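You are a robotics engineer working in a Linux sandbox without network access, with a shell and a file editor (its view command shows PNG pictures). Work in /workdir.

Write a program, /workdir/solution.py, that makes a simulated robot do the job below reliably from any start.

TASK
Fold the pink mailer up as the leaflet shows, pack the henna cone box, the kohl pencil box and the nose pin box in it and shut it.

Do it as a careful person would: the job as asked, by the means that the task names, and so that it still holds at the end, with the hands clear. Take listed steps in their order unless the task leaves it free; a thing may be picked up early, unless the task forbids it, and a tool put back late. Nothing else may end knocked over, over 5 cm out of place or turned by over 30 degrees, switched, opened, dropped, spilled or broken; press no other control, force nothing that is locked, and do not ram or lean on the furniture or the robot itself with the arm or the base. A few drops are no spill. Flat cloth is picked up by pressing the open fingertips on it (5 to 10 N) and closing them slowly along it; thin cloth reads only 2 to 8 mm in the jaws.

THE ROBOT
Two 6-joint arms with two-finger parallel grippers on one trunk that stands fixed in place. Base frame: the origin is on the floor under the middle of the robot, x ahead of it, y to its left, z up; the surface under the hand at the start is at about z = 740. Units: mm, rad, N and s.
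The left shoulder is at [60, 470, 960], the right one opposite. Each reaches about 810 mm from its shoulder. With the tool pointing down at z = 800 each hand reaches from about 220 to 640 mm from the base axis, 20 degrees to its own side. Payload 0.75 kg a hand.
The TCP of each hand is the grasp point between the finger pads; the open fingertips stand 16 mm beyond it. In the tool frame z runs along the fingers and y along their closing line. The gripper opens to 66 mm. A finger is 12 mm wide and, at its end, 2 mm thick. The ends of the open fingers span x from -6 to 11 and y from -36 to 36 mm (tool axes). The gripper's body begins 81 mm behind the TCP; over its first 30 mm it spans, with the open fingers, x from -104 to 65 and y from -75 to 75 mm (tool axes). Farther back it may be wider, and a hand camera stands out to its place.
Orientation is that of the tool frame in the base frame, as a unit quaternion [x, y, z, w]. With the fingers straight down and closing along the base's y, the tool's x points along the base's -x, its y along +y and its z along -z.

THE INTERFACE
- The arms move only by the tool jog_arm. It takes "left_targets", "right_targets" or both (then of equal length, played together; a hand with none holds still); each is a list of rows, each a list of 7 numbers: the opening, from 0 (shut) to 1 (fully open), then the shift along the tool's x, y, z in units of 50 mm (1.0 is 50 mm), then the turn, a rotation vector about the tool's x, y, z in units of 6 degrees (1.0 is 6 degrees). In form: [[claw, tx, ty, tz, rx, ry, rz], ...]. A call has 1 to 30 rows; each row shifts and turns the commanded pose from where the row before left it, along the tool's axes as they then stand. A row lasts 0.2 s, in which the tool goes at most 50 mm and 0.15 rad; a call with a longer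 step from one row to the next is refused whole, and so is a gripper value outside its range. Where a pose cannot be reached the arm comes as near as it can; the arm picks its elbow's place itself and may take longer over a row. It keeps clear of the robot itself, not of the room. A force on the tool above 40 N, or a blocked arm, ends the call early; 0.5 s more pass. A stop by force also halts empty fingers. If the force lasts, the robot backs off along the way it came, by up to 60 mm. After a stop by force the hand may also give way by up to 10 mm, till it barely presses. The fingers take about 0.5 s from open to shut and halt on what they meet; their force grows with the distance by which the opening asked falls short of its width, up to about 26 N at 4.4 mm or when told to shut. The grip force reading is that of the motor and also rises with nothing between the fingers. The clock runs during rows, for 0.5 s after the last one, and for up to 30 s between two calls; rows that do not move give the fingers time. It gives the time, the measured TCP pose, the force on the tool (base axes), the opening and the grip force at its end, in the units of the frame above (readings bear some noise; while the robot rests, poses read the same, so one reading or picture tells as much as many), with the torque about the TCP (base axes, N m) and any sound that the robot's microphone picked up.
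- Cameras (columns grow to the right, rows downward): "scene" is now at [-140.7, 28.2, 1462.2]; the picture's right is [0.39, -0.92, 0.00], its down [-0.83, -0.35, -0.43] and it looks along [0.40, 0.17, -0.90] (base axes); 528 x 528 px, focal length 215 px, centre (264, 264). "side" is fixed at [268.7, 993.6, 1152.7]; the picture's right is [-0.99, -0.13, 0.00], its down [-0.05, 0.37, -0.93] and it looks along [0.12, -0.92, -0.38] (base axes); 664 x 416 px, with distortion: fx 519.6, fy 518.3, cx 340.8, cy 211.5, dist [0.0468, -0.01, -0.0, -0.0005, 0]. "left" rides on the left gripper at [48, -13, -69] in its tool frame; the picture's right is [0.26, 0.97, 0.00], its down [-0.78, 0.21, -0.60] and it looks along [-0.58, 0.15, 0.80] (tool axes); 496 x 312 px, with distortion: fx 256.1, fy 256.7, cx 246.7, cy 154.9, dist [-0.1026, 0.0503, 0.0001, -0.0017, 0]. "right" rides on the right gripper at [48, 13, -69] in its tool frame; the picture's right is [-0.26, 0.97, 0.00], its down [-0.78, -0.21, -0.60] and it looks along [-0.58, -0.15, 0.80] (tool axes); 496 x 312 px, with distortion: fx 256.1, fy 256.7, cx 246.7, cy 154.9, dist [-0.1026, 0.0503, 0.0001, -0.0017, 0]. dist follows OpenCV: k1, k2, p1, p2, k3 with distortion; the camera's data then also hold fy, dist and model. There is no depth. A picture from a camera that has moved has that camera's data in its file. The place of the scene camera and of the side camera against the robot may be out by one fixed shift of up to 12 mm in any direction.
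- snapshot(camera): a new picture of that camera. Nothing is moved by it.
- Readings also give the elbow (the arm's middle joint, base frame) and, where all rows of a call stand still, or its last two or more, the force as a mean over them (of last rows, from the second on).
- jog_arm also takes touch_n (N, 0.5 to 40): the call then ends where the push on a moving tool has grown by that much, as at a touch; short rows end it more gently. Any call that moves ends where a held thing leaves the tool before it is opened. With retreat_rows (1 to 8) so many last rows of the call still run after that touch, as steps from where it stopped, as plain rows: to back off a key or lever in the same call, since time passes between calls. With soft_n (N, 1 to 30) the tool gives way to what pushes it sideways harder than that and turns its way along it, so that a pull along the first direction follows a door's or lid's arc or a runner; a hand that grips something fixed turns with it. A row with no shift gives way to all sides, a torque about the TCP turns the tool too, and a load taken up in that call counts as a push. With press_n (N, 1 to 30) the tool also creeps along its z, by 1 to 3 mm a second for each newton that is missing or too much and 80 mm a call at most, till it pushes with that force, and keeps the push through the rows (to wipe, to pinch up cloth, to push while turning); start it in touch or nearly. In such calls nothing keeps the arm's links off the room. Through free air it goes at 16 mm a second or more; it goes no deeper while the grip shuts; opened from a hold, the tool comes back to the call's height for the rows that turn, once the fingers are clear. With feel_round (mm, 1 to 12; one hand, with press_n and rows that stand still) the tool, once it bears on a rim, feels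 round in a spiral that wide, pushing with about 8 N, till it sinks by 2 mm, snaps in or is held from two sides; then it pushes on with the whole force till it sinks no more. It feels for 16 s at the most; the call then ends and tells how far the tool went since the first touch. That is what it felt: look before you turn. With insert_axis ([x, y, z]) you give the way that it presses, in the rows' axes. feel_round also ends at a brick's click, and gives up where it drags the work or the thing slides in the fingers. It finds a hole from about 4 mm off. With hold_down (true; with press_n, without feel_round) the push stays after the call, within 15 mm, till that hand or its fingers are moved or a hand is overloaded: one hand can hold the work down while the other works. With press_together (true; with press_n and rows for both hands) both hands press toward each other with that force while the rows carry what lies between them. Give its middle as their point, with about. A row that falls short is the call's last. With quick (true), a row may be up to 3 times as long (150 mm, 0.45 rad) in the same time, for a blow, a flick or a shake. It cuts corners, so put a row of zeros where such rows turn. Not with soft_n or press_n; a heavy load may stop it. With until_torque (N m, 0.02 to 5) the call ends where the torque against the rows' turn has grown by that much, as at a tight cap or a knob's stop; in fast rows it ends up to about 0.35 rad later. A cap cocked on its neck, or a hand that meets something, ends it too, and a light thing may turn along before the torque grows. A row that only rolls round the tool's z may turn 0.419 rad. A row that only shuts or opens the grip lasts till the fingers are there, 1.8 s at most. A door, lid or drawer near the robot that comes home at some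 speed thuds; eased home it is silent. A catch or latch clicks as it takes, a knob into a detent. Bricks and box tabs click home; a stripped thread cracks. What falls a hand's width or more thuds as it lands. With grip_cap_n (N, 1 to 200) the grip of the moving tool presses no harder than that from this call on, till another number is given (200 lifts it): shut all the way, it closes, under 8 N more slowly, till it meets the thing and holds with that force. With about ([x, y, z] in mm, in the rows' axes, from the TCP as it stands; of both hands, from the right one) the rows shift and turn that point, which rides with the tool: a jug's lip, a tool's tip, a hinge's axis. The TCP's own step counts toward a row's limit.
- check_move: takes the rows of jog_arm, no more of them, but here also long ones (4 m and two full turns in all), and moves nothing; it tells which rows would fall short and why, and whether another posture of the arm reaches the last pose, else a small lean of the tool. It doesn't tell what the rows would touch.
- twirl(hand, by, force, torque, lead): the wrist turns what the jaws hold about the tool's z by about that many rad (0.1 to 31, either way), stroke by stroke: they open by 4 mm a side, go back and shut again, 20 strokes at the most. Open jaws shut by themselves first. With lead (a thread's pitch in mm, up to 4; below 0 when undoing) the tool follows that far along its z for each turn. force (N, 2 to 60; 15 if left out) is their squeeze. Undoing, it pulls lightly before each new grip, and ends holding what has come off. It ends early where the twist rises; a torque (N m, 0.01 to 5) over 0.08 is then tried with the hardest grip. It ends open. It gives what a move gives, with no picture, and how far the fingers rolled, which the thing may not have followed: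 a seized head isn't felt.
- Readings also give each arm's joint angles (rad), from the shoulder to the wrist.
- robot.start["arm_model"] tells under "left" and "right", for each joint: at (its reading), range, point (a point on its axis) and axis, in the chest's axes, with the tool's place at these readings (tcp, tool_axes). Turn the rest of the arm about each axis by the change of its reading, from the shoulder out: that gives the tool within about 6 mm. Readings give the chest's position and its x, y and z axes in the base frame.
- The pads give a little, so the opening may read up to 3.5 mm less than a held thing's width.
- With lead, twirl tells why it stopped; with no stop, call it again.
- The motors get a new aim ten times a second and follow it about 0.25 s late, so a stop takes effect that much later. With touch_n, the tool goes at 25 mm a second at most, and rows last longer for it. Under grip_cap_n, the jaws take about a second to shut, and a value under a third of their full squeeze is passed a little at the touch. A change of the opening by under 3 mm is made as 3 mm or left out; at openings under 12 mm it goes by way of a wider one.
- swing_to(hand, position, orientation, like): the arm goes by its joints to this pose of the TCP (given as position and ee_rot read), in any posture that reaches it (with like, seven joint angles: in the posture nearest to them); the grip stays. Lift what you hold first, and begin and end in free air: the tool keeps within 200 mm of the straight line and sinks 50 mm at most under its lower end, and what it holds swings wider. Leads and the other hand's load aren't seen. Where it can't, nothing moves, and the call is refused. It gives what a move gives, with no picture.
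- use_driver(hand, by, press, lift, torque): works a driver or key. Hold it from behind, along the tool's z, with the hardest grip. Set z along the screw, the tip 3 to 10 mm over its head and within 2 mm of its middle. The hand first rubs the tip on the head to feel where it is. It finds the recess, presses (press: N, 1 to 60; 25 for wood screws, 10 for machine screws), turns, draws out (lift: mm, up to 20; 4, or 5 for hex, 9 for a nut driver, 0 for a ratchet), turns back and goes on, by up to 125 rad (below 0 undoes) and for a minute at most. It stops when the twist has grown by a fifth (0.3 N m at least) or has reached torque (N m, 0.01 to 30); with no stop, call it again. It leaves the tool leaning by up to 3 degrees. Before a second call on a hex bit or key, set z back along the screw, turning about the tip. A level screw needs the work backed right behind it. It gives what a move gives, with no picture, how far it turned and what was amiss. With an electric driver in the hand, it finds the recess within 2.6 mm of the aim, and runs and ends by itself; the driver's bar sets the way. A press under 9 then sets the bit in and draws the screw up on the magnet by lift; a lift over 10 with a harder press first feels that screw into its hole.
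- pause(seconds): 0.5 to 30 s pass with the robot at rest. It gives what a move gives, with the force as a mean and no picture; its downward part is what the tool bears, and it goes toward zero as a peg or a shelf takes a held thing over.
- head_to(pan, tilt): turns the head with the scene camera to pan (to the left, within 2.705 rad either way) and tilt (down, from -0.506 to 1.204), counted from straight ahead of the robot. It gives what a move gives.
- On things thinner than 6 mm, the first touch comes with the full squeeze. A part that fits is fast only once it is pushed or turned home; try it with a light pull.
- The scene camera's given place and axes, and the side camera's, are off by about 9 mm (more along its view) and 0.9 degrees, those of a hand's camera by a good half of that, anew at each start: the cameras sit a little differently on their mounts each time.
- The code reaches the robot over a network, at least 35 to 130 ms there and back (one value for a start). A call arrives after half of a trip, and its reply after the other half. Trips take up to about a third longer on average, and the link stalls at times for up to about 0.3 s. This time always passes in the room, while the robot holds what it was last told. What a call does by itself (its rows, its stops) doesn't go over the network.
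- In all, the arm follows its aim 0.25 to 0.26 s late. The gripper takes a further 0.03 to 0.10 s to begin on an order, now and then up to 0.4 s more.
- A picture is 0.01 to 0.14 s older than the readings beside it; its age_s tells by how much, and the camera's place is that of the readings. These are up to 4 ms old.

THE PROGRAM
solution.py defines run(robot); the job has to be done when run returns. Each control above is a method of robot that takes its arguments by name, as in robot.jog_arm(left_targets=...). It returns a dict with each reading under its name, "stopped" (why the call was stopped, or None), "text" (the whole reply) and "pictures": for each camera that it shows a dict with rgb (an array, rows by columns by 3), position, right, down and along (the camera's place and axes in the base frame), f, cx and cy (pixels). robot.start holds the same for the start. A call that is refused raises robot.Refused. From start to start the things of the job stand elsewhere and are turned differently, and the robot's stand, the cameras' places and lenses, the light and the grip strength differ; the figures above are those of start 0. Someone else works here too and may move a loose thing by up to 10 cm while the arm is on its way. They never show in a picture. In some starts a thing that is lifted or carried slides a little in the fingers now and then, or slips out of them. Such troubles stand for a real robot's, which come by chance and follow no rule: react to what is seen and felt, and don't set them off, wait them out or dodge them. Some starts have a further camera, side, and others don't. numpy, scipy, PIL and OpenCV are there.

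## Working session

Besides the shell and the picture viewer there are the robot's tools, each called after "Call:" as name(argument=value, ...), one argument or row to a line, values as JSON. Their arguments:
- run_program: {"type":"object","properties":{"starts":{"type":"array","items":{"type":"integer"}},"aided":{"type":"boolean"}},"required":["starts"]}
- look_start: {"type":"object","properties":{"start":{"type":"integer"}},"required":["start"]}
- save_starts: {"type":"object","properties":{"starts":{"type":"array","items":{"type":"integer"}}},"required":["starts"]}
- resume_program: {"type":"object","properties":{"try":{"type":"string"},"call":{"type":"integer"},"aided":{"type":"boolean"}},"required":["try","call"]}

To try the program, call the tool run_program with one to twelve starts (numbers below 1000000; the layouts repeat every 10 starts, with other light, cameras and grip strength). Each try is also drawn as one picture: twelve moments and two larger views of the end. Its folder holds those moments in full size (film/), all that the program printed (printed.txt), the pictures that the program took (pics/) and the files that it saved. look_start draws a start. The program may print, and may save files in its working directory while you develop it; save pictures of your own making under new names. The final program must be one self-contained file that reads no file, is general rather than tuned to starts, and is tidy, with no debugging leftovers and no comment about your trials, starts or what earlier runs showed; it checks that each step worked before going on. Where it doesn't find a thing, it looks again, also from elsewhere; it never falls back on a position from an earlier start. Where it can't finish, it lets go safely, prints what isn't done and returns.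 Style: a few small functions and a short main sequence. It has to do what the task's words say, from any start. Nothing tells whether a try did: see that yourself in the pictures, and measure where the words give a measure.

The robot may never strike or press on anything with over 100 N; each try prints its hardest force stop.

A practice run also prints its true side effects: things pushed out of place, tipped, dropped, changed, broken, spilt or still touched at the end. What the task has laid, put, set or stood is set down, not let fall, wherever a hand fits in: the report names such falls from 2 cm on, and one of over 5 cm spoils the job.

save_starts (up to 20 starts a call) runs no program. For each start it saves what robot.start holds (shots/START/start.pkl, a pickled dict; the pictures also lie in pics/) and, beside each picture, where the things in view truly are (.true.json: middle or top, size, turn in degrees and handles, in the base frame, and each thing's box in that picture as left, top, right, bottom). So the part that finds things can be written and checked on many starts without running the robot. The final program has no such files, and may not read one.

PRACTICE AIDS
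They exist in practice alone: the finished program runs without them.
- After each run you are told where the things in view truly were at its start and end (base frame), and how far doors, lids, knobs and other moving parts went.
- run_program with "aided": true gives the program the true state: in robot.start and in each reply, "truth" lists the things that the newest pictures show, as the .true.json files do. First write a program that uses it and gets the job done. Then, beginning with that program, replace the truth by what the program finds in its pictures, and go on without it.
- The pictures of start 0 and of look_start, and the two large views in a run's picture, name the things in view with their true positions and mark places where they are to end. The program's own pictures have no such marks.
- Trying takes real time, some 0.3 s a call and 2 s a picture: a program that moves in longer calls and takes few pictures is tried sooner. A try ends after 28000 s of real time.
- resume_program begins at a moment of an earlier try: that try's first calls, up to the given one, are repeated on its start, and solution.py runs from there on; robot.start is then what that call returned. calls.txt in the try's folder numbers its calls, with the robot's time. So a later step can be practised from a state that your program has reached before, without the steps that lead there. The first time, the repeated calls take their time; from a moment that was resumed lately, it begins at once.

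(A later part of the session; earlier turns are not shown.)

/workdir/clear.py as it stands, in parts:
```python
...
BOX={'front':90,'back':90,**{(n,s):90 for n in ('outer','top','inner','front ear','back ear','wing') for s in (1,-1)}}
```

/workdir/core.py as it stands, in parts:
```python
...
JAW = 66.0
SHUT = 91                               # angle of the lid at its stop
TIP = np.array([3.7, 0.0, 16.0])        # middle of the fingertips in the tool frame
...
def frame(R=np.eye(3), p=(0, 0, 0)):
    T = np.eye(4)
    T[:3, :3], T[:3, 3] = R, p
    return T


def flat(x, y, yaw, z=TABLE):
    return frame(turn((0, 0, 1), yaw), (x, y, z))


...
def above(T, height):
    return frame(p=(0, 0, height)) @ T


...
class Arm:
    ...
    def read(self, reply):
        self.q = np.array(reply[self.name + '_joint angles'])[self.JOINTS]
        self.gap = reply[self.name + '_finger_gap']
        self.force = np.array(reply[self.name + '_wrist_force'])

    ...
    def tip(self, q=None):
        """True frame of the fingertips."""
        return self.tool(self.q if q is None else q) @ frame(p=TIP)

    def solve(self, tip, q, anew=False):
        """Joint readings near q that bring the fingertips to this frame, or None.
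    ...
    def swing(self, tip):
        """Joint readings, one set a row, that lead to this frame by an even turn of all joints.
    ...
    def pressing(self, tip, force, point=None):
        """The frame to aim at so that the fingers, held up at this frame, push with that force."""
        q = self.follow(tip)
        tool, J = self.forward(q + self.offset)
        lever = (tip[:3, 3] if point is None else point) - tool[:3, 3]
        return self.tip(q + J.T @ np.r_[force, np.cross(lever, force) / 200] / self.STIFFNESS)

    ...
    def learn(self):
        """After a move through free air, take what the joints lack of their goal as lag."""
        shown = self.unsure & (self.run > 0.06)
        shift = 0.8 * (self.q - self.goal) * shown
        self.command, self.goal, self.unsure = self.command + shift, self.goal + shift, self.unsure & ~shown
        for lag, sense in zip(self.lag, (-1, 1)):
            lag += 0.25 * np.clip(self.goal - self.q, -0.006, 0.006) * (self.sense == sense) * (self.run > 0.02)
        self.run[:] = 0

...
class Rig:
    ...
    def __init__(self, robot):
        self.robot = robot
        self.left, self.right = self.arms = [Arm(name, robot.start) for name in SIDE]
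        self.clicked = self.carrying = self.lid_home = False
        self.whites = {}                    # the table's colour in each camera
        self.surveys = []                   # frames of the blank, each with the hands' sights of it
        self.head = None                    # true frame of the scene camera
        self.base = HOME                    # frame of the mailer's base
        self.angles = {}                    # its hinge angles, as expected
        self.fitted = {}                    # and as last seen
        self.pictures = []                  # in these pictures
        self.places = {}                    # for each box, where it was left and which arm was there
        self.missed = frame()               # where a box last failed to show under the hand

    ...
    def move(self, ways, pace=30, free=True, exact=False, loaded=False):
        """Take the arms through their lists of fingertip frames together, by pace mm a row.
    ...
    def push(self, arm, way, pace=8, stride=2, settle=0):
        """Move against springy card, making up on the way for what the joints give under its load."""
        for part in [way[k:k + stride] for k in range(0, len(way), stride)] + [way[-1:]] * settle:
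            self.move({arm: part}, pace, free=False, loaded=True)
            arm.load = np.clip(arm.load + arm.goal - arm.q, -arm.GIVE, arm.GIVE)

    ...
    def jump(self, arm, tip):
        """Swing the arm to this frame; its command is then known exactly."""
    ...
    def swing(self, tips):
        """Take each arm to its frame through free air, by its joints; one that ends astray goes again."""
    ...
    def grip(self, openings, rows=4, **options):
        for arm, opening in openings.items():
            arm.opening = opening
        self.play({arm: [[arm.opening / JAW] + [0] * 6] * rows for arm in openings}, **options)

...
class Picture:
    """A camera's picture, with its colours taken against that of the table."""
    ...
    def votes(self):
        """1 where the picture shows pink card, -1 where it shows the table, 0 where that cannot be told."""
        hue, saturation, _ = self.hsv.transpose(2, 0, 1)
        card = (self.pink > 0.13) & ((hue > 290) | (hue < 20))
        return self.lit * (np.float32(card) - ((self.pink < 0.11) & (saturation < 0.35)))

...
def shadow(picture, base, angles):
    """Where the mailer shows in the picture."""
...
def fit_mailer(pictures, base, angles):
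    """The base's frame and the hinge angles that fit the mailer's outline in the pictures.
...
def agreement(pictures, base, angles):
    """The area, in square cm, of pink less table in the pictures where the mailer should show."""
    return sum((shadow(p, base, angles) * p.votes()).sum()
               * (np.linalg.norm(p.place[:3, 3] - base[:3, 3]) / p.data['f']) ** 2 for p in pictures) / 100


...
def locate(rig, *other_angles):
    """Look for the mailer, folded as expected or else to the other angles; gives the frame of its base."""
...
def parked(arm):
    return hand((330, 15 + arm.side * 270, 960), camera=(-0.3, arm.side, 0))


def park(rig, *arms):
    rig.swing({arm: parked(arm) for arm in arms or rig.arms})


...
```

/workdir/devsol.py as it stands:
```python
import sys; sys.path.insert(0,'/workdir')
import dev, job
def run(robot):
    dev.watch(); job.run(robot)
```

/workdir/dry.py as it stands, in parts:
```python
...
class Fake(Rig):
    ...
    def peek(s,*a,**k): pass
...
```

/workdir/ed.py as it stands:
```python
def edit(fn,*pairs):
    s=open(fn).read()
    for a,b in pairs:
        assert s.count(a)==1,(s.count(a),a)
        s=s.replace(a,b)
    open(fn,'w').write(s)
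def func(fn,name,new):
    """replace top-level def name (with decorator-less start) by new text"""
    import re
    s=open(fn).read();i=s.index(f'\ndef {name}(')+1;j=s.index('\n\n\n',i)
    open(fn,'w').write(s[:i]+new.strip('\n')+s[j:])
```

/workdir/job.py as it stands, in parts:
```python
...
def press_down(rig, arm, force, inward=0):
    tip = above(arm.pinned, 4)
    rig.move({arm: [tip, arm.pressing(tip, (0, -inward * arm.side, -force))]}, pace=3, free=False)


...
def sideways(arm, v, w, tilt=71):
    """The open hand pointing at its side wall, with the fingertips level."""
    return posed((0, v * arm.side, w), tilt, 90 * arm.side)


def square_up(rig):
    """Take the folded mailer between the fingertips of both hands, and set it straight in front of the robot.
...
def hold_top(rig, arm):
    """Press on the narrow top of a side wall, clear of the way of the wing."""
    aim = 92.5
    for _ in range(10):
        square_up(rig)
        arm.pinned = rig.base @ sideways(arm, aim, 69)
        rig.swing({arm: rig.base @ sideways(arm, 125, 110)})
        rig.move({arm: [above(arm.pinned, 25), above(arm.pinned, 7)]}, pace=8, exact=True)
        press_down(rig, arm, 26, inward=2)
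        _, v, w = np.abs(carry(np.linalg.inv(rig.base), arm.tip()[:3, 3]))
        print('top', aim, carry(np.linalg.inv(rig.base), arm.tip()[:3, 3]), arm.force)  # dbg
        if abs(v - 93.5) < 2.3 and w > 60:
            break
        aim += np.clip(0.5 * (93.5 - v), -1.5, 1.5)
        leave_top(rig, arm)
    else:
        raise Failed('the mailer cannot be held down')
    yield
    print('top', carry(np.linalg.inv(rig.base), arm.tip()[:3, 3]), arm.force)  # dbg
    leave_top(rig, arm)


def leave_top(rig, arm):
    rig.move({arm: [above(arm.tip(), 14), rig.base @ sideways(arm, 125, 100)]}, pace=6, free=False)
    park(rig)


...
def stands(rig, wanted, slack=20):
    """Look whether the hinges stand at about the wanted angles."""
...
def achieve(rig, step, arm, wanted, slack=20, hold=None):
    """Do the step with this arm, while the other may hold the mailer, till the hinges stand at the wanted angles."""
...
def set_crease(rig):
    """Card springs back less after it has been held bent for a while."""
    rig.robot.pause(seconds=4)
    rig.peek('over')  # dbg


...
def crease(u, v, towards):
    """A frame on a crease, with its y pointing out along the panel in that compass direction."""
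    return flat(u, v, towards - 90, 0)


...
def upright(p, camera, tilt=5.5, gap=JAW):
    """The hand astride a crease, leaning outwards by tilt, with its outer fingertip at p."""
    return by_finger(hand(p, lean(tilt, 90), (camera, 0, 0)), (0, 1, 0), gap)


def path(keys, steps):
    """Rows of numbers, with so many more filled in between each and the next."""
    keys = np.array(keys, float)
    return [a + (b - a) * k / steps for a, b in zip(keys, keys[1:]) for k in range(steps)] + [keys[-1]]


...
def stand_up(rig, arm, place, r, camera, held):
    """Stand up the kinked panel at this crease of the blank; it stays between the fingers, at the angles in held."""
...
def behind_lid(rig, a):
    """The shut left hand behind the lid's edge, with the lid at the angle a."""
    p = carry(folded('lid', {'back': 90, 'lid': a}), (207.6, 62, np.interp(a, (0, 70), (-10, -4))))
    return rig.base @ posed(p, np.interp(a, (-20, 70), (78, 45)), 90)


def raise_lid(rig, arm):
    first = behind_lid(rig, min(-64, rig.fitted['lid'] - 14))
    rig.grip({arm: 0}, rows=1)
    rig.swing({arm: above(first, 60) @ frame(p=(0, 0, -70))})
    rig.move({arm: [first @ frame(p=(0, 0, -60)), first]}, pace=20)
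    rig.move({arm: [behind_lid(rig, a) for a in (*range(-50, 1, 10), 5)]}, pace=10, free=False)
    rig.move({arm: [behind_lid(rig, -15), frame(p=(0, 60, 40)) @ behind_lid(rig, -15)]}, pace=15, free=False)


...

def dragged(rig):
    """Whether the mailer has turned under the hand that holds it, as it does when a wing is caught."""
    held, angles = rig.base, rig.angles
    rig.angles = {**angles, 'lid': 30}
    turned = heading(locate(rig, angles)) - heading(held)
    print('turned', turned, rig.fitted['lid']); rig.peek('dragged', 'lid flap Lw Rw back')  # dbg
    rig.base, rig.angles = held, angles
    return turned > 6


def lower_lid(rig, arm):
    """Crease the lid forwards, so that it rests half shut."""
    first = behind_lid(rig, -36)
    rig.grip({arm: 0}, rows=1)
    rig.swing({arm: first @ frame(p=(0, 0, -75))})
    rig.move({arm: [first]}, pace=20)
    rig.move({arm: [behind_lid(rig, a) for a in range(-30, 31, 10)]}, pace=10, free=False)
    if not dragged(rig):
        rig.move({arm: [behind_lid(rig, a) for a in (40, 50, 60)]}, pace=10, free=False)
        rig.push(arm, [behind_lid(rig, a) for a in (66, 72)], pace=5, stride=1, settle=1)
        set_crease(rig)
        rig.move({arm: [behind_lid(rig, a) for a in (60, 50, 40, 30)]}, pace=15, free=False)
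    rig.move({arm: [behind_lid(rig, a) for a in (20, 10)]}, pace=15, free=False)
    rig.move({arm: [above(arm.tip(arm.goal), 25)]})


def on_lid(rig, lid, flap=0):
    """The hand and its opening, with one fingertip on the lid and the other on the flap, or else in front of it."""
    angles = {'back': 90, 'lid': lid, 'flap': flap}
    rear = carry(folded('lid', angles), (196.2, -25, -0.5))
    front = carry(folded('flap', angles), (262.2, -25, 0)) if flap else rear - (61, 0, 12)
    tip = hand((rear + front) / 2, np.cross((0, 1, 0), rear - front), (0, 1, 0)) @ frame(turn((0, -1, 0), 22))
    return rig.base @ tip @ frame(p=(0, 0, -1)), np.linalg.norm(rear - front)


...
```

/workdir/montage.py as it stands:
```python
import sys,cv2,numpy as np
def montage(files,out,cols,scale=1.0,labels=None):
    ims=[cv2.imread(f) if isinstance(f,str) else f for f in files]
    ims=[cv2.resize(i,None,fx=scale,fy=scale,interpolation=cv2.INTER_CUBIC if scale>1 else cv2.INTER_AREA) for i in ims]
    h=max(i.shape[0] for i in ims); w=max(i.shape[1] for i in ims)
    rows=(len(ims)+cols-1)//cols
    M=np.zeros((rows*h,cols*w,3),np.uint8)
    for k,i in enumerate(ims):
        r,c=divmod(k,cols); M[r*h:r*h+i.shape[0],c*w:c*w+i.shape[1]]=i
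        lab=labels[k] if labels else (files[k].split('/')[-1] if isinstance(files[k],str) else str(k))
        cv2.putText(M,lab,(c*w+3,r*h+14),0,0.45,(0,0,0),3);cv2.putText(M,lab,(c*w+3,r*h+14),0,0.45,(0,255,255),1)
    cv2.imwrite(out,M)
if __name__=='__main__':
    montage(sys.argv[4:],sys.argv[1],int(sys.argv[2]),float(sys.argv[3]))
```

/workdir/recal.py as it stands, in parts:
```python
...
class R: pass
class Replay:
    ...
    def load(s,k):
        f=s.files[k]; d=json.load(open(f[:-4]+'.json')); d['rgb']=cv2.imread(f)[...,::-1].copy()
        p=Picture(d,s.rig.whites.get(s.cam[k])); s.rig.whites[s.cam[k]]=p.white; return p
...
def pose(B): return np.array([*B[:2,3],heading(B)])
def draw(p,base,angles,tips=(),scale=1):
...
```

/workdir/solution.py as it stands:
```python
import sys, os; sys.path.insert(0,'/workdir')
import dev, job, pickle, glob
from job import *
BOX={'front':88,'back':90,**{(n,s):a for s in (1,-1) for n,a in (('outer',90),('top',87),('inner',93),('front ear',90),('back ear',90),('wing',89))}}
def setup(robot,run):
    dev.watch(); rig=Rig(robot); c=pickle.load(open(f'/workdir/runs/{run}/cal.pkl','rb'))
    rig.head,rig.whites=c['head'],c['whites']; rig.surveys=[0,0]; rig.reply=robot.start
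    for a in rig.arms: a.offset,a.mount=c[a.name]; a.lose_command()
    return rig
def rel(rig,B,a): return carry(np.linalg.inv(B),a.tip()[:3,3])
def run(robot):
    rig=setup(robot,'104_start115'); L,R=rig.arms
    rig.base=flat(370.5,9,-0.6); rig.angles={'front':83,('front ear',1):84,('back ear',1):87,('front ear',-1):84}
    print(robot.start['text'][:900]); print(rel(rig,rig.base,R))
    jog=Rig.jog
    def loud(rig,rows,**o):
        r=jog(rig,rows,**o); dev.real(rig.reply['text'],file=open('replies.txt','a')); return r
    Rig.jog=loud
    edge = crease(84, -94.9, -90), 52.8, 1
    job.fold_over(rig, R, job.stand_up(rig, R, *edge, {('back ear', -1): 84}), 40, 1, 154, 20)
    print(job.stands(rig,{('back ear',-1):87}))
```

```bash
cd /workdir; python - <<'E'
s=open('solution.py').read()
open('rsm.py','w').write(s[:s.index('def run(')])
open('solution.py','w').write('''import sys; sys.path.insert(0,'/workdir')
from rsm import *
def run(robot):
    rig=setup(robot,'104_start115'); L,R=rig.arms
    rig.base=flat(370.5,9,-0.6); rig.angles={'front':83,('front ear',1):84,('back ear',1):87,('front ear',-1):84}
    print(robot.start['text'][-330:],robot.start['stopped']); print(rel(rig,rig.base,R),R.q*1000,R.force)
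    edge = crease(84, -94.9, -90), 52.8, 1
    R.goal=R.solve(rig.base@edge[0]@upright((0,57.8,-6),1),R.q); R.sense=np.array([1,1,-1,0,-1,0]); R.unsure[:]=False; R.aim(R.goal); print((R.q-R.goal)*1000)
    job.stand_up(rig, R, *edge, {('back ear', -1): 84}); print('up')
''')
E
```

```text
(no output)
```

Call:
resume_program(
  try="104_start115",
  call=385,
)

```text
start 115: the program ran to its end; ended at 628 s after 22 calls; force stops 0; side effects: eid box is still touched; eid box back is still touched; eid box right back ear is still touched; picture: runs/107_start115/film.png
truly, at the start (base frame, mm): pink mailer middle [317.0, 130.0, 741.0], turned -60.0 degrees; henna cone box middle [349.0, 485.0, 749.0], turned 52.0 degrees; pink mailer inside top [321.0, 132.0, 743.0], turned -60.0 degrees; kohl pencil box middle [323.0, -151.0, 748.0], turned 146.0 degrees; nose pin box middle [515.0, -154.0, 749.0], turned -10.0 degrees; pink mailer right front ear middle [302.0, -18.0, 741.0], turned to -0.0 degrees (shut 90.0, open 0.0); pink mailer left lid wing middle [414.0, 312.0, 741.0], turned to 0.0 degrees (shut 90.0, open 0.0); pink mailer left back ear middle [333.0, 277.0, 741.0], turned to 0.0 degrees (shut 90.0, open 0.0); pink mailer right outer wall middle [382.0, 17.0, 741.0], turned to -0.0 degrees (shut 90.0, open 0.0); pink mailer right wall top middle [399.0, -13.0, 741.0], turned to 0.0 degrees (shut 90.0, open 0.0); pink mailer front wall middle [241.0, 86.0, 741.0], turned to 0.0 degrees (shut 90.0, open 0.0); pink mailer right inner wall middle [416.0, -43.0, 741.0], turned to 0.0 degrees (shut 90.0, open 0.0); pink mailer left outer wall middle [252.0, 242.0, 741.0], turned to -0.0 degrees (shut 90.0, open 0.0); pink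 mailer lid middle [468.0, 216.0, 741.0], turned to -0.0 degrees (shut 90.0, open 0.0); pink mailer left wall top middle [235.0, 273.0, 741.0], turned to 0.0 degrees (shut 90.0, open 0.0); pink mailer back wall middle [394.0, 174.0, 741.0], turned to -0.0 degrees (shut 90.0, open 0.0)
truly, at the end (base frame, mm): pink mailer middle [370.0, 8.0, 741.0], turned -91.0 degrees; henna cone box middle [349.0, 485.0, 749.0], turned 52.0 degrees; pink mailer inside top [374.0, 8.0, 743.0], turned -91.0 degrees; kohl pencil box middle [267.0, -327.0, 748.0], turned 89.0 degrees; nose pin box middle [527.0, -267.0, 749.0], turned -5.0 degrees; pink mailer right back ear middle [455.0, -90.0, 767.0], turned to 87.4 degrees (shut 90.0, open 0.0); pink mailer left back ear middle [458.0, 101.0, 767.0], turned to 91.0 degrees (shut 90.0, open 0.0); pink mailer back wall middle [458.0, 6.0, 741.0], turned to -0.0 degrees (shut 90.0, open 0.0); pink mailer left outer wall middle [372.0, 138.0, 742.0], turned to 0.0 degrees (shut 90.0, open 0.0); pink mailer right lid wing middle [543.0, -106.0, 742.0], turned to 0.1 degrees (shut 90.0, open 0.0); pink mailer left front ear middle [333.0, 107.0, 776.0], turned to 82.6 degrees (shut 90.0, open 0.0); pink mailer right outer wall middle [367.0, -122.0, 741.0], turned to -0.0 degrees (shut 90.0, open 0.0); pink mailer right wall top middle [367.0, -157.0, 742.0], turned to 0.2 degrees (shut 90.0, open 0.0); pink mailer left wall top middle [373.0, 173.0, 742.0], turned to 0.1 degrees (shut 90.0, open 0.0); pink mailer right front ear middle [329.0, -89.0, 776.0], turned to 82.7 degrees (shut 90.0, open 0.0); pink mailer lid middle [544.0, 5.0, 741.0], turned to 0.0 degrees (shut 90.0, open 0.0)
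truly, parts that move: pink mailer right front ear turns from 90 (shut) to 0 (open) degrees: -0 at the start, -0 to 82.7 on the way, 82.7 at the end; pink mailer left lid wing turns from 90 (shut) to 0 (open) degrees: 0 at the start, 0 to 0.1 on the way, 0.1 at the end; pink mailer left back ear turns from 90 (shut) to 0 (open) degrees: 0 at the start, 0 to 91 on the way, 91 at the end; pink mailer right outer wall turns from 90 (shut) to 0 (open) degrees: -0 at the start, -0 to -0 on the way, -0 at the end; pink mailer right wall top turns from 90 (shut) to 0 (open) degrees: 0 at the start, 0 to 0.2 on the way, 0.2 at the end; pink mailer front wall turns from 90 (shut) to 0 (open) degrees: 0 at the start, 0 to 77.1 on the way, 77.1 at the end; pink mailer right inner wall turns from 90 (shut) to 0 (open) degrees: 0 at the start, 0 to 0 on the way, -0 at the end; pink mailer left outer wall turns from 90 (shut) to 0 (open) degrees: -0 at the start, -0 to -0 on the way, 0 at the end
right_grip_force: 0.0
right_joint angles: [0.703, 0.869, 0.0, 1.185, 0.066, 1.004, 0.717]
right_elbow: [264.0, -297.2, 1107.9]
right joints allow a turn about the tool's z of: [2.269, -3.665]
chest position: [-0.3, -0.1, 960.1]
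chest axes: [[1.0, 0.0, 0.0004], [0.0, 1.0, 0.0], [-0.0004, 0.0, 1.0]]
head pan, tilt: [-0.002, 1.002] None
[ 101.9 -107.3   14.8] [ 703.  869. 1185.   66. 1004.  717.] [-1.3 -0.4  1.2]
[ -0.6   6.5 -78.8 -12.8  25.5  29.1]
up
```

```bash
cd /workdir; d=$(ls -d runs/* | tail -1); echo $d; cat $d/log.txt; cut -c1-120 $d/trace.txt | head -9
```

```text
runs/107_start115
miss [25.2  7.9]
ASTRAY right [ -1.1  -1.5 -64.2  -7.1  21.7  21.5]
miss [1.7 1.2]
lift 0 34 14 9 8 6 5.6
596.2 lift_edge.hover:473 r 52 47 4 F-1,0,25 g65 | 102 -107 15 F-0,-0,2 g66 |   
597.6 lift_edge.hover:474 r 52 47 4 F-0,-0,26 g65 | 97 -111 98 F-1,-1,-3 g66 |   
598.4 lift_edge.hover:474 r 52 47 4 F-1,-0,24 g65 | 86 -117 83 F2,1,1 g66 |   
599.6 stand_up.lift_edge:482 r 52 47 4 F-1,0,24 g65 | 85 -119 23 F2,1,1 g66 |   
602.0 stand_up.lift_edge:484 r 52 47 4 F2,-1,24 g65 | 82 -120 3 F-2,-0,6 g66 |   
607.9 stand_up.lift_edge:487 r 52 47 4 F1,-0,24 g65 | 82 -122 2 F-5,-6,5 g44 |   
611.5 stand_up.lift_edge:488 r 52 47 4 F-1,-1,26 g65 | 84 -126 6 F1,-3,-1 g34 |   
613.8 stand_up.lift_edge:492 r 52 48 4 F-0,-0,27 g65 | 88 -119 24 F-1,-2,-0 g14 |   
615.6 stand_up.lift_edge:492 r 52 48 4 F-1,1,27 g65 | 87 -115 29 F0,1,-5 g9 |   
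```

```bash
cd /workdir; python - <<'E'
from ed import edit
edit('core.py',('''        shown = self.unsure & (self.run > 0.06)
        shift = 0.8 * (self.q - self.goal) * shown
''','''        shown = self.run > 0.06
        shift = 0.8 * (self.q - self.goal) * self.unsure * (shown | (np.abs(self.q - self.goal) > 0.012))
'''))
E
cat > solution.py <<'E'
import sys; sys.path.insert(0,'/workdir')
from rsm import *
def run(robot):
    rig=setup(robot,'104_start118'); L,R=rig.arms
    rig.angles={**BOX,'lid':-12,'flap':66}
    B=rig.peek('start'); job.print('hold vs truth',rel(rig,B,R),R.force,'yaw',np.degrees(R.tip()[1,1]),'roll',np.degrees(R.tip()[2,1]),{k:v for k,v in rig.A.items() if k[1]==-1})
    rig.base=B; job.print('seen',dev.pose(job.locate(rig)),rel(rig,rig.base,R))
    rig.base=flat(rig.base[0,3],R.tip()[1,3]+92,0)
    R.pinned=rig.base@sideways(R,92.5,69); R.aim(R.solve(R.pressing(above(R.pinned,4),(0,2,-26)),R.q))
    rig.jump(L,above(parked(L),10)); rig.grip({L:0},rows=1); job.print('after jump',R.force)
    first = behind_lid(rig, -36)
    rig.swing({L: first @ frame(p=(0, 0, -75))}); rig.move({L: [first]}, pace=20)
    for a in (-10,0,5,10,15,20,30):
        rig.move({L: [behind_lid(rig, a)]}, pace=10, free=False); B=rig.peek(f'lid{a}','lid back Rw Lw Rt Ro'); job.print('   ',rel(rig,B,R))
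    job.print(job.dragged(rig))
    rig.move({L: [behind_lid(rig, a) for a in (20, 10)]}, pace=15, free=False); rig.move({L: [above(L.tip(L.goal), 25)]})
    job.leave_top(rig,R); rig.jump(R,above(parked(R),10)); park(rig)
    job.print(job.stands(rig,{'lid':33})); rig.peek('left')
    job.square_up(rig); rig.peek('squared')
    for aim in (92.5,94,95.5,97,98.5):
        R.pinned = rig.base @ sideways(R, aim, 69)
        rig.swing({R: rig.base @ sideways(R, 125, 110)})
        rig.move({R: [above(R.pinned, 25), above(R.pinned, 7)]}, pace=8, exact=True); h=rel(rig,rig.base,R)
        press_down(rig, R, 26, inward=2); p=rel(rig,rig.base,R)
        R.read(robot.pause(seconds=5)); B=rig.peek('hold','Rt Ro Ri')
        job.print('aim',aim,'hover',h,'down',p,'later',rel(rig,rig.base,R),'true',rel(rig,B,R))
        job.leave_top(rig,R); job.square_up(rig)
E
```

```text
(no output)
```

Call:
resume_program(
  try="104_start118",
  call=1123,
  aided=true,
)

```text
start 118: the program ran to its end; ended at 2160 s after 154 calls; force stops 0; side effects: none; picture: runs/108_start118/film.png
truly, at the start (base frame, mm): pink mailer middle [354.0, 17.0, 741.0], turned -116.0 degrees; henna cone box middle [606.0, 277.0, 749.0], turned -106.0 degrees; pink mailer inside top [358.0, 15.0, 743.0], turned -116.0 degrees; kohl pencil box middle [584.0, -280.0, 748.0], turned -86.0 degrees; nose pin box middle [356.0, -233.0, 749.0], turned -170.0 degrees; pink mailer front wall middle [275.0, 56.0, 741.0], turned to 0.0 degrees (shut 90.0, open 0.0); pink mailer left front ear middle [329.0, 163.0, 741.0], turned to -0.0 degrees (shut 90.0, open 0.0); pink mailer left outer wall middle [412.0, 134.0, 741.0], turned to -0.0 degrees (shut 90.0, open 0.0); pink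 mailer right back ear middle [379.0, -129.0, 741.0], turned to 0.0 degrees (shut 90.0, open 0.0); pink mailer right inner wall middle [266.0, -162.0, 741.0], turned to 0.0 degrees (shut 90.0, open 0.0); pink mailer left wall top middle [427.0, 165.0, 741.0], turned to 0.0 degrees (shut 90.0, open 0.0); pink mailer right wall top middle [281.0, -131.0, 741.0], turned to 0.0 degrees (shut 90.0, open 0.0); pink mailer right lid wing middle [462.0, -159.0, 741.0], turned to 0.0 degrees (shut 90.0, open 0.0); pink mailer right outer wall middle [297.0, -100.0, 741.0], turned to -0.0 degrees (shut 90.0, open 0.0); pink mailer back wall middle [433.0, -22.0, 741.0], turned to -0.0 degrees (shut 90.0, open 0.0); pink mailer left back ear middle [485.0, 86.0, 741.0], turned to 0.0 degrees (shut 90.0, open 0.0)
truly, at the end (base frame, mm): pink mailer middle [336.0, 16.0, 741.0], turned -90.0 degrees; henna cone box middle [335.0, 17.0, 752.0], turned -91.0 degrees; pink mailer inside top [340.0, 16.0, 743.0], turned -90.0 degrees; kohl pencil box middle [335.0, 15.0, 769.0], turned -91.0 degrees; nose pin box middle [338.0, 13.0, 786.0], turned -90.0 degrees; pink mailer left lid wing middle [380.0, 103.0, 863.0], turned to 90.5 degrees (shut 90.0, open 0.0); pink mailer right lid wing middle [380.0, -72.0, 863.0], turned to 87.4 degrees (shut 90.0, open 0.0); pink mailer left wall top middle [337.0, 111.0, 804.0], turned to 90.7 degrees (shut 90.0, open 0.0); pink mailer right wall top middle [336.0, -79.0, 804.0], turned to 92.7 degrees (shut 90.0, open 0.0); pink mailer left outer wall middle [337.0, 114.0, 773.0], turned to 89.6 degrees (shut 90.0, open 0.0); pink mailer right outer wall middle [336.0, -83.0, 773.0], turned to 89.6 degrees (shut 90.0, open 0.0); pink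 mailer left front ear middle [305.0, 111.0, 772.0], turned to 89.5 degrees (shut 90.0, open 0.0); pink mailer left inner wall middle [337.0, 107.0, 773.0], turned to 88.7 degrees (shut 90.0, open 0.0); pink mailer left back ear middle [368.0, 111.0, 771.0], turned to 89.6 degrees (shut 90.0, open 0.0); pink mailer right front ear middle [305.0, -79.0, 772.0], turned to 89.5 degrees (shut 90.0, open 0.0); pink mailer right inner wall middle [336.0, -75.0, 773.0], turned to 86.7 degrees (shut 90.0, open 0.0)
truly, parts that move: pink mailer front wall turns from 90 (shut) to 0 (open) degrees: 0 at the start, 0 to 142.2 on the way, 90 at the end; pink mailer left front ear turns from 90 (shut) to 0 (open) degrees: -0 at the start, -16.1 to 145.3 on the way, 89.5 at the end; pink mailer left outer wall turns from 90 (shut) to 0 (open) degrees: -0 at the start, -0 to 93.6 on the way, 89.6 at the end; pink mailer right back ear turns from 90 (shut) to 0 (open) degrees: 0 at the start, 0 to 153.9 on the way, 89.5 at the end; pink mailer right inner wall turns from 90 (shut) to 0 (open) degrees: 0 at the start, 0 to 140.2 on the way, 86.7 at the end; pink mailer left wall top turns from 90 (shut) to 0 (open) degrees: 0 at the start, -0.7 to 93.8 on the way, 90.7 at the end; pink mailer right wall top turns from 90 (shut) to 0 (open) degrees: 0 at the start, -4.4 to 95.5 on the way, 92.7 at the end; pink mailer right lid wing turns from 90 (shut) to 0 (open) degrees: 0 at the start, -0.1 to 156 on the way, 87.4 at the end
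```

```bash
cd /workdir; d=$(ls -d runs/* | tail -1); echo $d; grep -v "^miss" $d/log.txt; grep "^miss" $d/log.txt | tr '\n' ' ' | sed 's/miss//g'
```

```text
runs/108_start118
[1] start [365.5  16.2  -0.2] Rt=95 Ro=90 Ri=86 Rfe=90 Rbe=90 Rw=89 front=90 back=91 lid=-17 flap=65 Lt=91 F [ 0 -1 -4] [ 2  4 28] gap 66 66
hold vs truth [ -1.1 -90.7  70.4] [ 1.5  3.8 27.7] yaw -0.8441549475367404 roll -0.03683503786941102 {('top', -1): 94.9, ('outer', -1): 89.6, ('inner', -1): 85.5, ('front ear', -1): 89.5, ('back ear', -1): 89.5, ('wing', -1): 88.7}
seen [371.   18.   -0.2] [ -6.7 -92.5  70.4]
after jump [ 1.7  3.7 28.4]
[2] lid-10 [365.6  16.   -0.3] Rt=95 Ro=90 Lw=91 Rw=89 lid=-7 F [ 5 -2 -3] [ 2  3 28] gap 0 66
    [ -1.1 -90.4  70.4]
[3] lid0 [365.3  15.6  -0.2] Rt=95 Ro=90 Lw=91 Rw=89 lid=-0 F [ 6 -2 -3] [ 3  3 22] gap 0 66
    [ -2.  -89.9  70.1]
[4] lid5 [365.3  15.2  -0.2] Rt=95 Ro=90 Lw=91 Rw=89 lid=4 F [ 6 -2 -3] [ 3  3 21] gap 0 66
    [ -2.  -89.5  70.1]
[5] lid10 [364.8  15.1   0.1] Rt=95 Ro=90 Lw=91 Rw=89 lid=6 F [ 7 -2 -4] [ 1  4 23] gap 0 66
    [ -2.  -89.3  70.1]
[6] lid15 [363.1  15.    1. ] Rt=95 Ro=90 Lw=91 Rw=89 lid=6 F [ 9 -3 -3] [ 3  6 25] gap 0 66
    [ -2.  -89.3  69.9]
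[7] lid20 [360.5  15.4   2. ] Rt=95 Ro=90 Lw=91 Rw=89 lid=6 F [12 -2 -2] [ 3  4 27] gap 0 66
    [ -1.9 -89.1  69.9]
[8] lid30 [355.5  15.7   3.7] Rt=96 Ro=90 Lw=91 Rw=89 lid=7 F [15  2  1] [ 2  5 30] gap 0 66
    [ -2.3 -88.1  70.2]
turned 1.2513040040166215 8.235710542474749
[9] dragged [355.   15.7   3.8] Lw=91 Rw=89 lid=7 flap=65 F [15  2  1] [ 2  5 30] gap 0 66
False
meas 3 lid -10 None
False
[10] left [331.6   9.1  14.3] Lw=91 Lbe=90 Lo=90 Li=88 F [ 4 -4  0] [1 0 2] gap 0 66
felt 16.4 seen [340.6  17.9] -0.7
[11] squared [336.   16.   -0.6] Lfe=90 F [ 0  0 -3] [ 1  0 -3] gap 66 66
[12] hold [336.   16.   -0.7] Rt=93 Ro=90 Ri=86 F [ 0  0 -3] [ 1  2 24] gap 66 66
aim 92.5 hover [  0.8 -92.   76. ] down [ -4.1 -92.3  70.5] later [ -4.1 -92.3  70.5] true [  0.5 -91.8  70.5]
felt 16.2 seen [340.5  17.7] -0.4
[13] hold [335.6  16.1  -0.2] Rt=93 Ro=90 Ri=86 F [ 1  0 -3] [ 2  2 24] gap 66 66
aim 94 hover [  0.2 -92.8  76.3] down [ -5.3 -92.8  71.2] later [ -6.1 -92.2  71.2] true [ -1.5 -92.1  71.2]
felt 17.2 seen [340.5  18.8] -0.4
[14] hold [336.2  18.   -0.1] Rt=93 Ro=90 Ri=86 F [ 0  1 -4] [0 0 2] gap 66 66
aim 95.5 hover [ -0.6 -95.7  75.4] down [ -16.8 -105.2   43.1] later [ -16.8 -105.2   43.1] true [ -13.1 -106.    43.1]
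felt 16.9 seen [340.8  18.8] -0.1
[15] hold [336.2  17.9  -0.1] Rt=93 Ro=90 Ri=87 F [ 0  0 -4] [2 0 2] gap 66 66
aim 97 hover [  0.5 -96.8  75.9] down [ -16.1 -105.6   45.3] later [ -16.1 -105.6   45.3] true [ -11.5 -106.6   45.3]
felt 17.4 seen [340.9  18.6] -0.1
[16] hold [336.3  17.1  -0.1] Rt=93 Ro=90 Ri=87 F [ 0  1 -4] [ 0 -1  1] gap 66 66
aim 98.5 hover [ -1.4 -98.9  73.4] down [ -16.3 -107.2   43.5] later [ -17.7 -107.6   42.4] true [ -12.9 -107.3   42.4]
felt 15.9 seen [341.1  18.1] 0.1
 [3.2 2.2]  [0.8 0.9] [0.8 0.6]  [0.8 0.9] [0.7 0.6]  [1.1 0.8] [1.8 0.7]  [2.6 0.7] [2.  0.6]  [0.9 1.8]  [3.2 1.2] [2.  1.2]  [1.2 1.8] [1.3 0.6]  [1.3 1.1] [1.  0.8]  [1.7 0.8]  [1.3 1.1] [0.5 0.7]  [1.4 1.1] [2.1 1. ]  [1.2 0.6] [1.6 0.8]  [1.3 1. ]  [1.4 0.6] [2.9 0.9]  [2.9 0.7] [0.9 0.9]  [0.8 0.8] [1.2 0.6]  [1.7 0.2]  [0.8 1.1] [1.1 1. ]  [1.2 1.2] [2.1 0.7]  [3.3 0.6] [2.  0.4]  [2.4 0.8]  [3.5 1.7] [1.3 0.5]  [1.4 1.1] [1.1 0.4]  [1.5 0.9] [1.5 0.7] 
```

```bash
cd /workdir; python - <<'E'
from ed import edit
s=open('job.py').read()
a=s.index('def dragged(rig):'); b=s.index('def on_lid(')
edit('job.py',(s[a:b],'''def lower_lid(rig, arm):
    """Crease the lid forwards, so that it rests half shut; where a wing catches on the way, leave it."""
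    first, held = behind_lid(rig, -36), rig.base
    rig.grip({arm: 0}, rows=1)
    rig.swing({arm: first @ frame(p=(0, 0, -75))})
    rig.move({arm: [first]}, pace=20)
    rig.move({arm: [behind_lid(rig, a) for a in range(-30, 31, 10)]}, pace=10, free=False)
    follows, rig.base = stands(rig, {'lid': 35}, 20), held
    rig.peek(f'follows {follows}', 'lid flap Lw Rw back')  # dbg
    if follows:
        rig.move({arm: [behind_lid(rig, a) for a in (40, 50, 60)]}, pace=10, free=False)
        rig.push(arm, [behind_lid(rig, a) for a in (66, 72)], pace=5, stride=1, settle=1)
        set_crease(rig)
    leave_lid(rig, arm, 60 if follows else 15)


'''),
('''    rig.move({arm: [behind_lid(rig, -15), frame(p=(0, 60, 40)) @ behind_lid(rig, -15)]}, pace=15, free=False)
''','''    leave_lid(rig, arm, -15)
'''),
('''def raise_lid(rig, arm):''','''def leave_lid(rig, arm, first):
    """Let the lid spring back, and draw the hand out sideways."""
    way = [behind_lid(rig, a) for a in range(first, -16, -15)]
    rig.move({arm: way + [frame(p=(0, 60, 40)) @ way[-1]]}, pace=15, free=False)


def raise_lid(rig, arm):'''),
('''    aim = 92.5
''',''),
("sideways(arm, aim, 69)","sideways(arm, rig.rim, 69)"),
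('''        print('top', aim,''','''        print('top', rig.rim,'''),
('''        if abs(v - 93.5) < 2.3 and w > 60:
            break
        aim += np.clip(0.5 * (93.5 - v), -1.5, 1.5)
''','''        rig.rim += np.clip(0.4 * (RIM - v), -1.2, 1.2)
        if -1.4 < v - RIM < 2.6 and w > 60:
            break
'''))
edit('core.py',('''SHUT = 91 ''','''RIM = 93.2                              # from the mailer's middle to where fingertips rest on a side wall
SHUT = 91 '''),
('''        self.missed = frame() ''','''        self.rim = RIM                      # where a hand has to aim to come to rest there
        self.missed = frame() '''))
edit('core.py',("# where a hand has to aim to come to rest there","# where a hand has to aim to come to rest on a side wall"))
E
python dry.py lid square; cat > solution.py <<'E'
import sys; sys.path.insert(0,'/workdir')
from rsm import *
def run(robot):
    rig=setup(robot,'104_start118'); L,R=rig.arms
    rig.angles={**BOX,'lid':-12,'flap':66}
    rig.base=flat(370,R.tip()[1,3]+91.2,0)
    R.pinned=rig.base@sideways(R,92.5,69); R.aim(R.solve(R.pressing(above(R.pinned,4),(0,2,-26)),R.q))
    rig.jump(L,above(parked(L),10))
    job.lower_lid(rig,L)
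    job.leave_top(rig,R); rig.jump(R,above(parked(R),10)); park(rig)
    job.print(job.stands(rig,{'lid':33})); rig.peek('left')
    for step, wanted, slack in ((job.lower_lid, {'lid': 33}, 20), (job.tuck_flap, {'lid': SHUT, 'flap': 90}, 12)):
        job.achieve(rig, step, rig.left, wanted, slack, job.hold_top); rig.peek('done')
E
```

```text
miss [0. 0.] [0. 0.]
miss [0. 0.] [0. 0.]
miss [0. 0.] [0. 0.]
miss [0. 0.] [0. 0.]
miss [0. 0.] [0. 0.]
miss [0. 0.] [0. 0.]
miss [0. 0.] [0. 0.]
miss [0. 0.] [0. 0.]
miss [0. 0.] [0. 0.]
miss [0. 0.] [0. 0.]
miss [0. 0.] [0. 0.]
miss [0. 0.] [0. 0.]
miss [0. 0.] [0. 0.]
miss [0. 0.] [0. 0.]
miss [0. 0.] [0. 0.]
miss [0. 0.] [0. 0.]
square
miss [0. 0.]
miss [0. 0.]
miss [0. 0.]
miss [0. 0.]
miss [0. 0.]
miss [0. 0.]
miss [0. 0.]
miss [0. 0.]
raise_lid
miss [0. 0.]
miss [0. 0.]
miss [0. 0.]
miss [0. 0.]
miss [0. 0.]
miss [0. 0.]
miss [0. 0.]
miss [0. 0.]
lower_lid
```

Call:
resume_program(
  try="104_start118",
  call=1123,
  aided=true,
)

```text
start 118: the program ran to its end; ended at 2112 s after 133 calls; force stops 0; side effects: none; picture: runs/109_start118/film.png
truly, at the start (base frame, mm): pink mailer middle [354.0, 17.0, 741.0], turned -116.0 degrees; henna cone box middle [606.0, 277.0, 749.0], turned -106.0 degrees; pink mailer inside top [358.0, 15.0, 743.0], turned -116.0 degrees; kohl pencil box middle [584.0, -280.0, 748.0], turned -86.0 degrees; nose pin box middle [356.0, -233.0, 749.0], turned -170.0 degrees; pink mailer front wall middle [275.0, 56.0, 741.0], turned to 0.0 degrees (shut 90.0, open 0.0); pink mailer left front ear middle [329.0, 163.0, 741.0], turned to -0.0 degrees (shut 90.0, open 0.0); pink mailer left outer wall middle [412.0, 134.0, 741.0], turned to -0.0 degrees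 (shut 90.0, open 0.0); pink mailer right back ear middle [379.0, -129.0, 741.0], turned to 0.0 degrees (shut 90.0, open 0.0); pink mailer right inner wall middle [266.0, -162.0, 741.0], turned to 0.0 degrees (shut 90.0, open 0.0); pink mailer left wall top middle [427.0, 165.0, 741.0], turned to 0.0 degrees (shut 90.0, open 0.0); pink mailer right wall top middle [281.0, -131.0, 741.0], turned to 0.0 degrees (shut 90.0, open 0.0); pink mailer right lid wing middle [462.0, -159.0, 741.0], turned to 0.0 degrees (shut 90.0, open 0.0); pink mailer right outer wall middle [297.0, -100.0, 741.0], turned to -0.0 degrees (shut 90.0, open 0.0); pink mailer back wall middle [433.0, -22.0, 741.0], turned to -0.0 degrees (shut 90.0, open 0.0); pink mailer left back ear middle [485.0, 86.0, 741.0], turned to 0.0 degrees (shut 90.0, open 0.0)
truly, at the end (base frame, mm): henna cone box middle [350.0, 19.0, 752.0], turned -91.0 degrees; kohl pencil box middle [350.0, 16.0, 769.0], turned -90.0 degrees; nose pin box middle [353.0, 14.0, 786.0], turned -90.0 degrees; pink mailer left wall top middle [351.0, 112.0, 804.0], turned to 90.8 degrees (shut 90.0, open 0.0); pink mailer right wall top middle [352.0, -78.0, 804.0], turned to 93.0 degrees (shut 90.0, open 0.0); pink mailer left outer wall middle [351.0, 116.0, 773.0], turned to 89.6 degrees (shut 90.0, open 0.0); pink mailer right outer wall middle [352.0, -81.0, 773.0], turned to 89.6 degrees (shut 90.0, open 0.0); pink mailer left lid wing middle [352.0, 104.0, 779.0], turned to 90.6 degrees (shut 90.0, open 0.0); pink mailer left inner wall middle [351.0, 108.0, 773.0], turned to 88.5 degrees (shut 90.0, open 0.0); pink mailer right lid wing middle [353.0, -70.0, 779.0], turned to 88.9 degrees (shut 90.0, open 0.0); pink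 mailer right inner wall middle [352.0, -74.0, 773.0], turned to 86.5 degrees (shut 90.0, open 0.0); pink mailer lid middle [352.0, 17.0, 802.0], turned to 91.3 degrees (shut 90.0, open 0.0); scrap tray middle [423.0, -470.0, 751.0], turned -90.0 degrees; pink mailer front wall middle [295.0, 17.0, 773.0], turned to 89.3 degrees (shut 90.0, open 0.0); pink mailer tuck flap middle [298.0, 17.0, 772.0], turned to 88.3 degrees (shut 90.0, open 0.0); pink mailer back wall middle [407.0, 17.0, 773.0], turned to 91.1 degrees (shut 90.0, open 0.0)
truly, parts that move: pink mailer front wall turns from 90 (shut) to 0 (open) degrees: 0 at the start, 0 to 90 on the way, 89.3 at the end; pink mailer left front ear turns from 90 (shut) to 0 (open) degrees: -0 at the start, -0 to 90 on the way, 89.5 at the end; pink mailer left outer wall turns from 90 (shut) to 0 (open) degrees: -0 at the start, -0 to 90.4 on the way, 89.6 at the end; pink mailer right back ear turns from 90 (shut) to 0 (open) degrees: 0 at the start, 0 to 89.5 on the way, 89.5 at the end; pink mailer right inner wall turns from 90 (shut) to 0 (open) degrees: 0 at the start, 0 to 86.5 on the way, 86.5 at the end; pink mailer left wall top turns from 90 (shut) to 0 (open) degrees: 0 at the start, 0 to 91.1 on the way, 90.8 at the end; pink mailer right wall top turns from 90 (shut) to 0 (open) degrees: 0 at the start, 0 to 95.5 on the way, 93 at the end; pink mailer right lid wing turns from 90 (shut) to 0 (open) degrees: 0 at the start, 0 to 88.9 on the way, 88.9 at the end
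```

```bash
cd /workdir; d=$(ls -d runs/* | tail -1); echo $d; grep -v "^miss" $d/log.txt
```

```text
runs/109_start118
meas 1 lid 6 7.6
[1] follows False [353.5  15.1   4.7] Lw=91 Rw=89 lid=8 flap=65 back=91 F [14  1  0] [ 2  5 29] gap 0 66
meas 2 lid -12 -11.8
False
[2] left [351.   10.1   4. ] Lw=91 Rw=89 Rt=95 Lt=91 Rfe=90 Ro=90 Lo=90 Ri=85 Li=88 Lfe=90 Lbe=90 F [ 3 -3  0] [0 0 2] gap 0 66
felt 17.2 seen [355.8  19. ] -0.4
top 93.2 [ -4.8 -92.   70.9] [ 3.1  1.8 23.6]
LOC 5 lower_lid.stands [113.4 553.7   0.3]
meas 5 lid 8 27.7
[3] follows False [351.2  16.3   0.4] Rw=89 Lw=91 lid=28 flap=65 F [ 6 -2 -3] [ 0  2 25] gap 0 66
top [ -5.5 -91.6  70.5] [ 0.8  2.4 26.1]
meas 6 lid 8 None
felt 17.0 seen [355.8  18.2] 0.0
top 93.66787434643742 [ -3.7 -92.7  71.2] [ 2.7  0.9 24.9]
LOC 9 lower_lid.stands [113.7 553.5  -1. ]
meas 9 lid 24 28.5
[4] follows True [351.4  16.5   0.3] Rw=89 Lw=91 lid=29 flap=65 F [ 5 -2 -3] [ 1  2 25] gap 0 66
[5] over [351.4  16.4   0.3] lid=72 flap=65 F [0 0 3] [ 2  2 24] gap 0 66
top [ -4.4 -92.1  71. ] [ 1.   1.9 24.9]
meas 10 lid 31 31.8
[6] done [351.4  16.3   0.3] Rt=93 F [ 4 -2  1] [ 1  1 -3] gap 0 66
felt 17.4 seen [355.6  18.9] 0.3
top 93.88598962582492 [ -5.2 -92.2  70.5] [ 1.4  0.9 22.1]
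[7] flap1 [351.5  17.    0.2] flap=92 lid=48 F [ 3 -5  0] [ 2  1 22] gap 47 66
[8] flap5 [351.5  17.    0.2] flap=107 lid=58 F [ 0 -6  1] [ 2  1 22] gap 42 66
[9] flap9 [351.6  17.    0.1] flap=102 lid=74 F [-1 -2  3] [ 1  1 22] gap 41 66
home -11.559683702069378 [ 3.5 -8.2 19.6]
[10] over [351.5  17.    0.2] front=89 flap=88 lid=91 back=91 F [ 4 -8 20] [ 2  2 21] gap 63 66
top [ -4.7 -92.1  70.7] [ 1.1  1.8 24.8]
meas 13 lid 91 91.3
meas 13 flap 88 88.3
[11] done [351.5  17.    0.2]  F [ 4 -3  0] [ 0  0 -4] gap 62 66
```

```bash
cd /workdir; cat > t44.py <<'E'
from recal import *
from montage import montage
def view(f):
    v=pickle.load(open(f,'rb')); ps=[]
    for d in v['pics']:
        p=Picture({**d['data'],'rgb':cv2.imdecode(d['data']['rgb'],1)},d['white']); p.place=d['place']; ps.append(p)
    return v,ps
if __name__=='__main__':
  ims=[]
  for k in (1,5):
    v,ps=view(f'runs/109_start118/view{k:03d}.pkl'); p=ps[0]; A={**v['prior'],'lid':v['A']['lid']}
    print(len(ps),agreement(ps,v['B'],A),agreement(ps,*v['fit']),shadow(p,v['B'],A).sum()*(np.linalg.norm(p.place[:3,3]-v['B'][:3,3])/p.data['f'])**2/100)
    for lid in (5,20,35):
        b,a=fit_mailer(ps,v['B']@flat(5,0,0,0),{**A,'lid':lid}); print(lid,pose(b),round(a['lid']),round(a['flap']),agreement(ps,b,a))
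    ims.append(draw(p,v['B'],A,[a['tip'][:3,3] for a in v['arms']],3)[400:950,:1000])
    ims.append(cv2.resize(cv2.cvtColor(np.uint8(p.votes()*120+120),cv2.COLOR_GRAY2BGR),None,fx=3,fy=3,interpolation=0)[400:950,:1000])
  montage(ims,'v/m.png',2,0.8)
E
python t44.py
```

```text
1 285.3891062735665 300.87005756137233 432.6059148729976
5 [360.9  15.8   3.3] 7 62 307.08529248375714
20 [360.9  15.4   3.3] 21 64 254.0454789856735
35 [360.8  17.3   4.2] 36 66 188.636583625459
1 195.08651206136582 337.5571109693488 342.19865797260195
5 [356.5  17.6   0. ] 13 66 140.1426547695494
20 [356.4  17.5  -0.2] 28 65 201.26773357897025
35 [356.4  17.5  -0.2] 29 65 201.1333986745042
```

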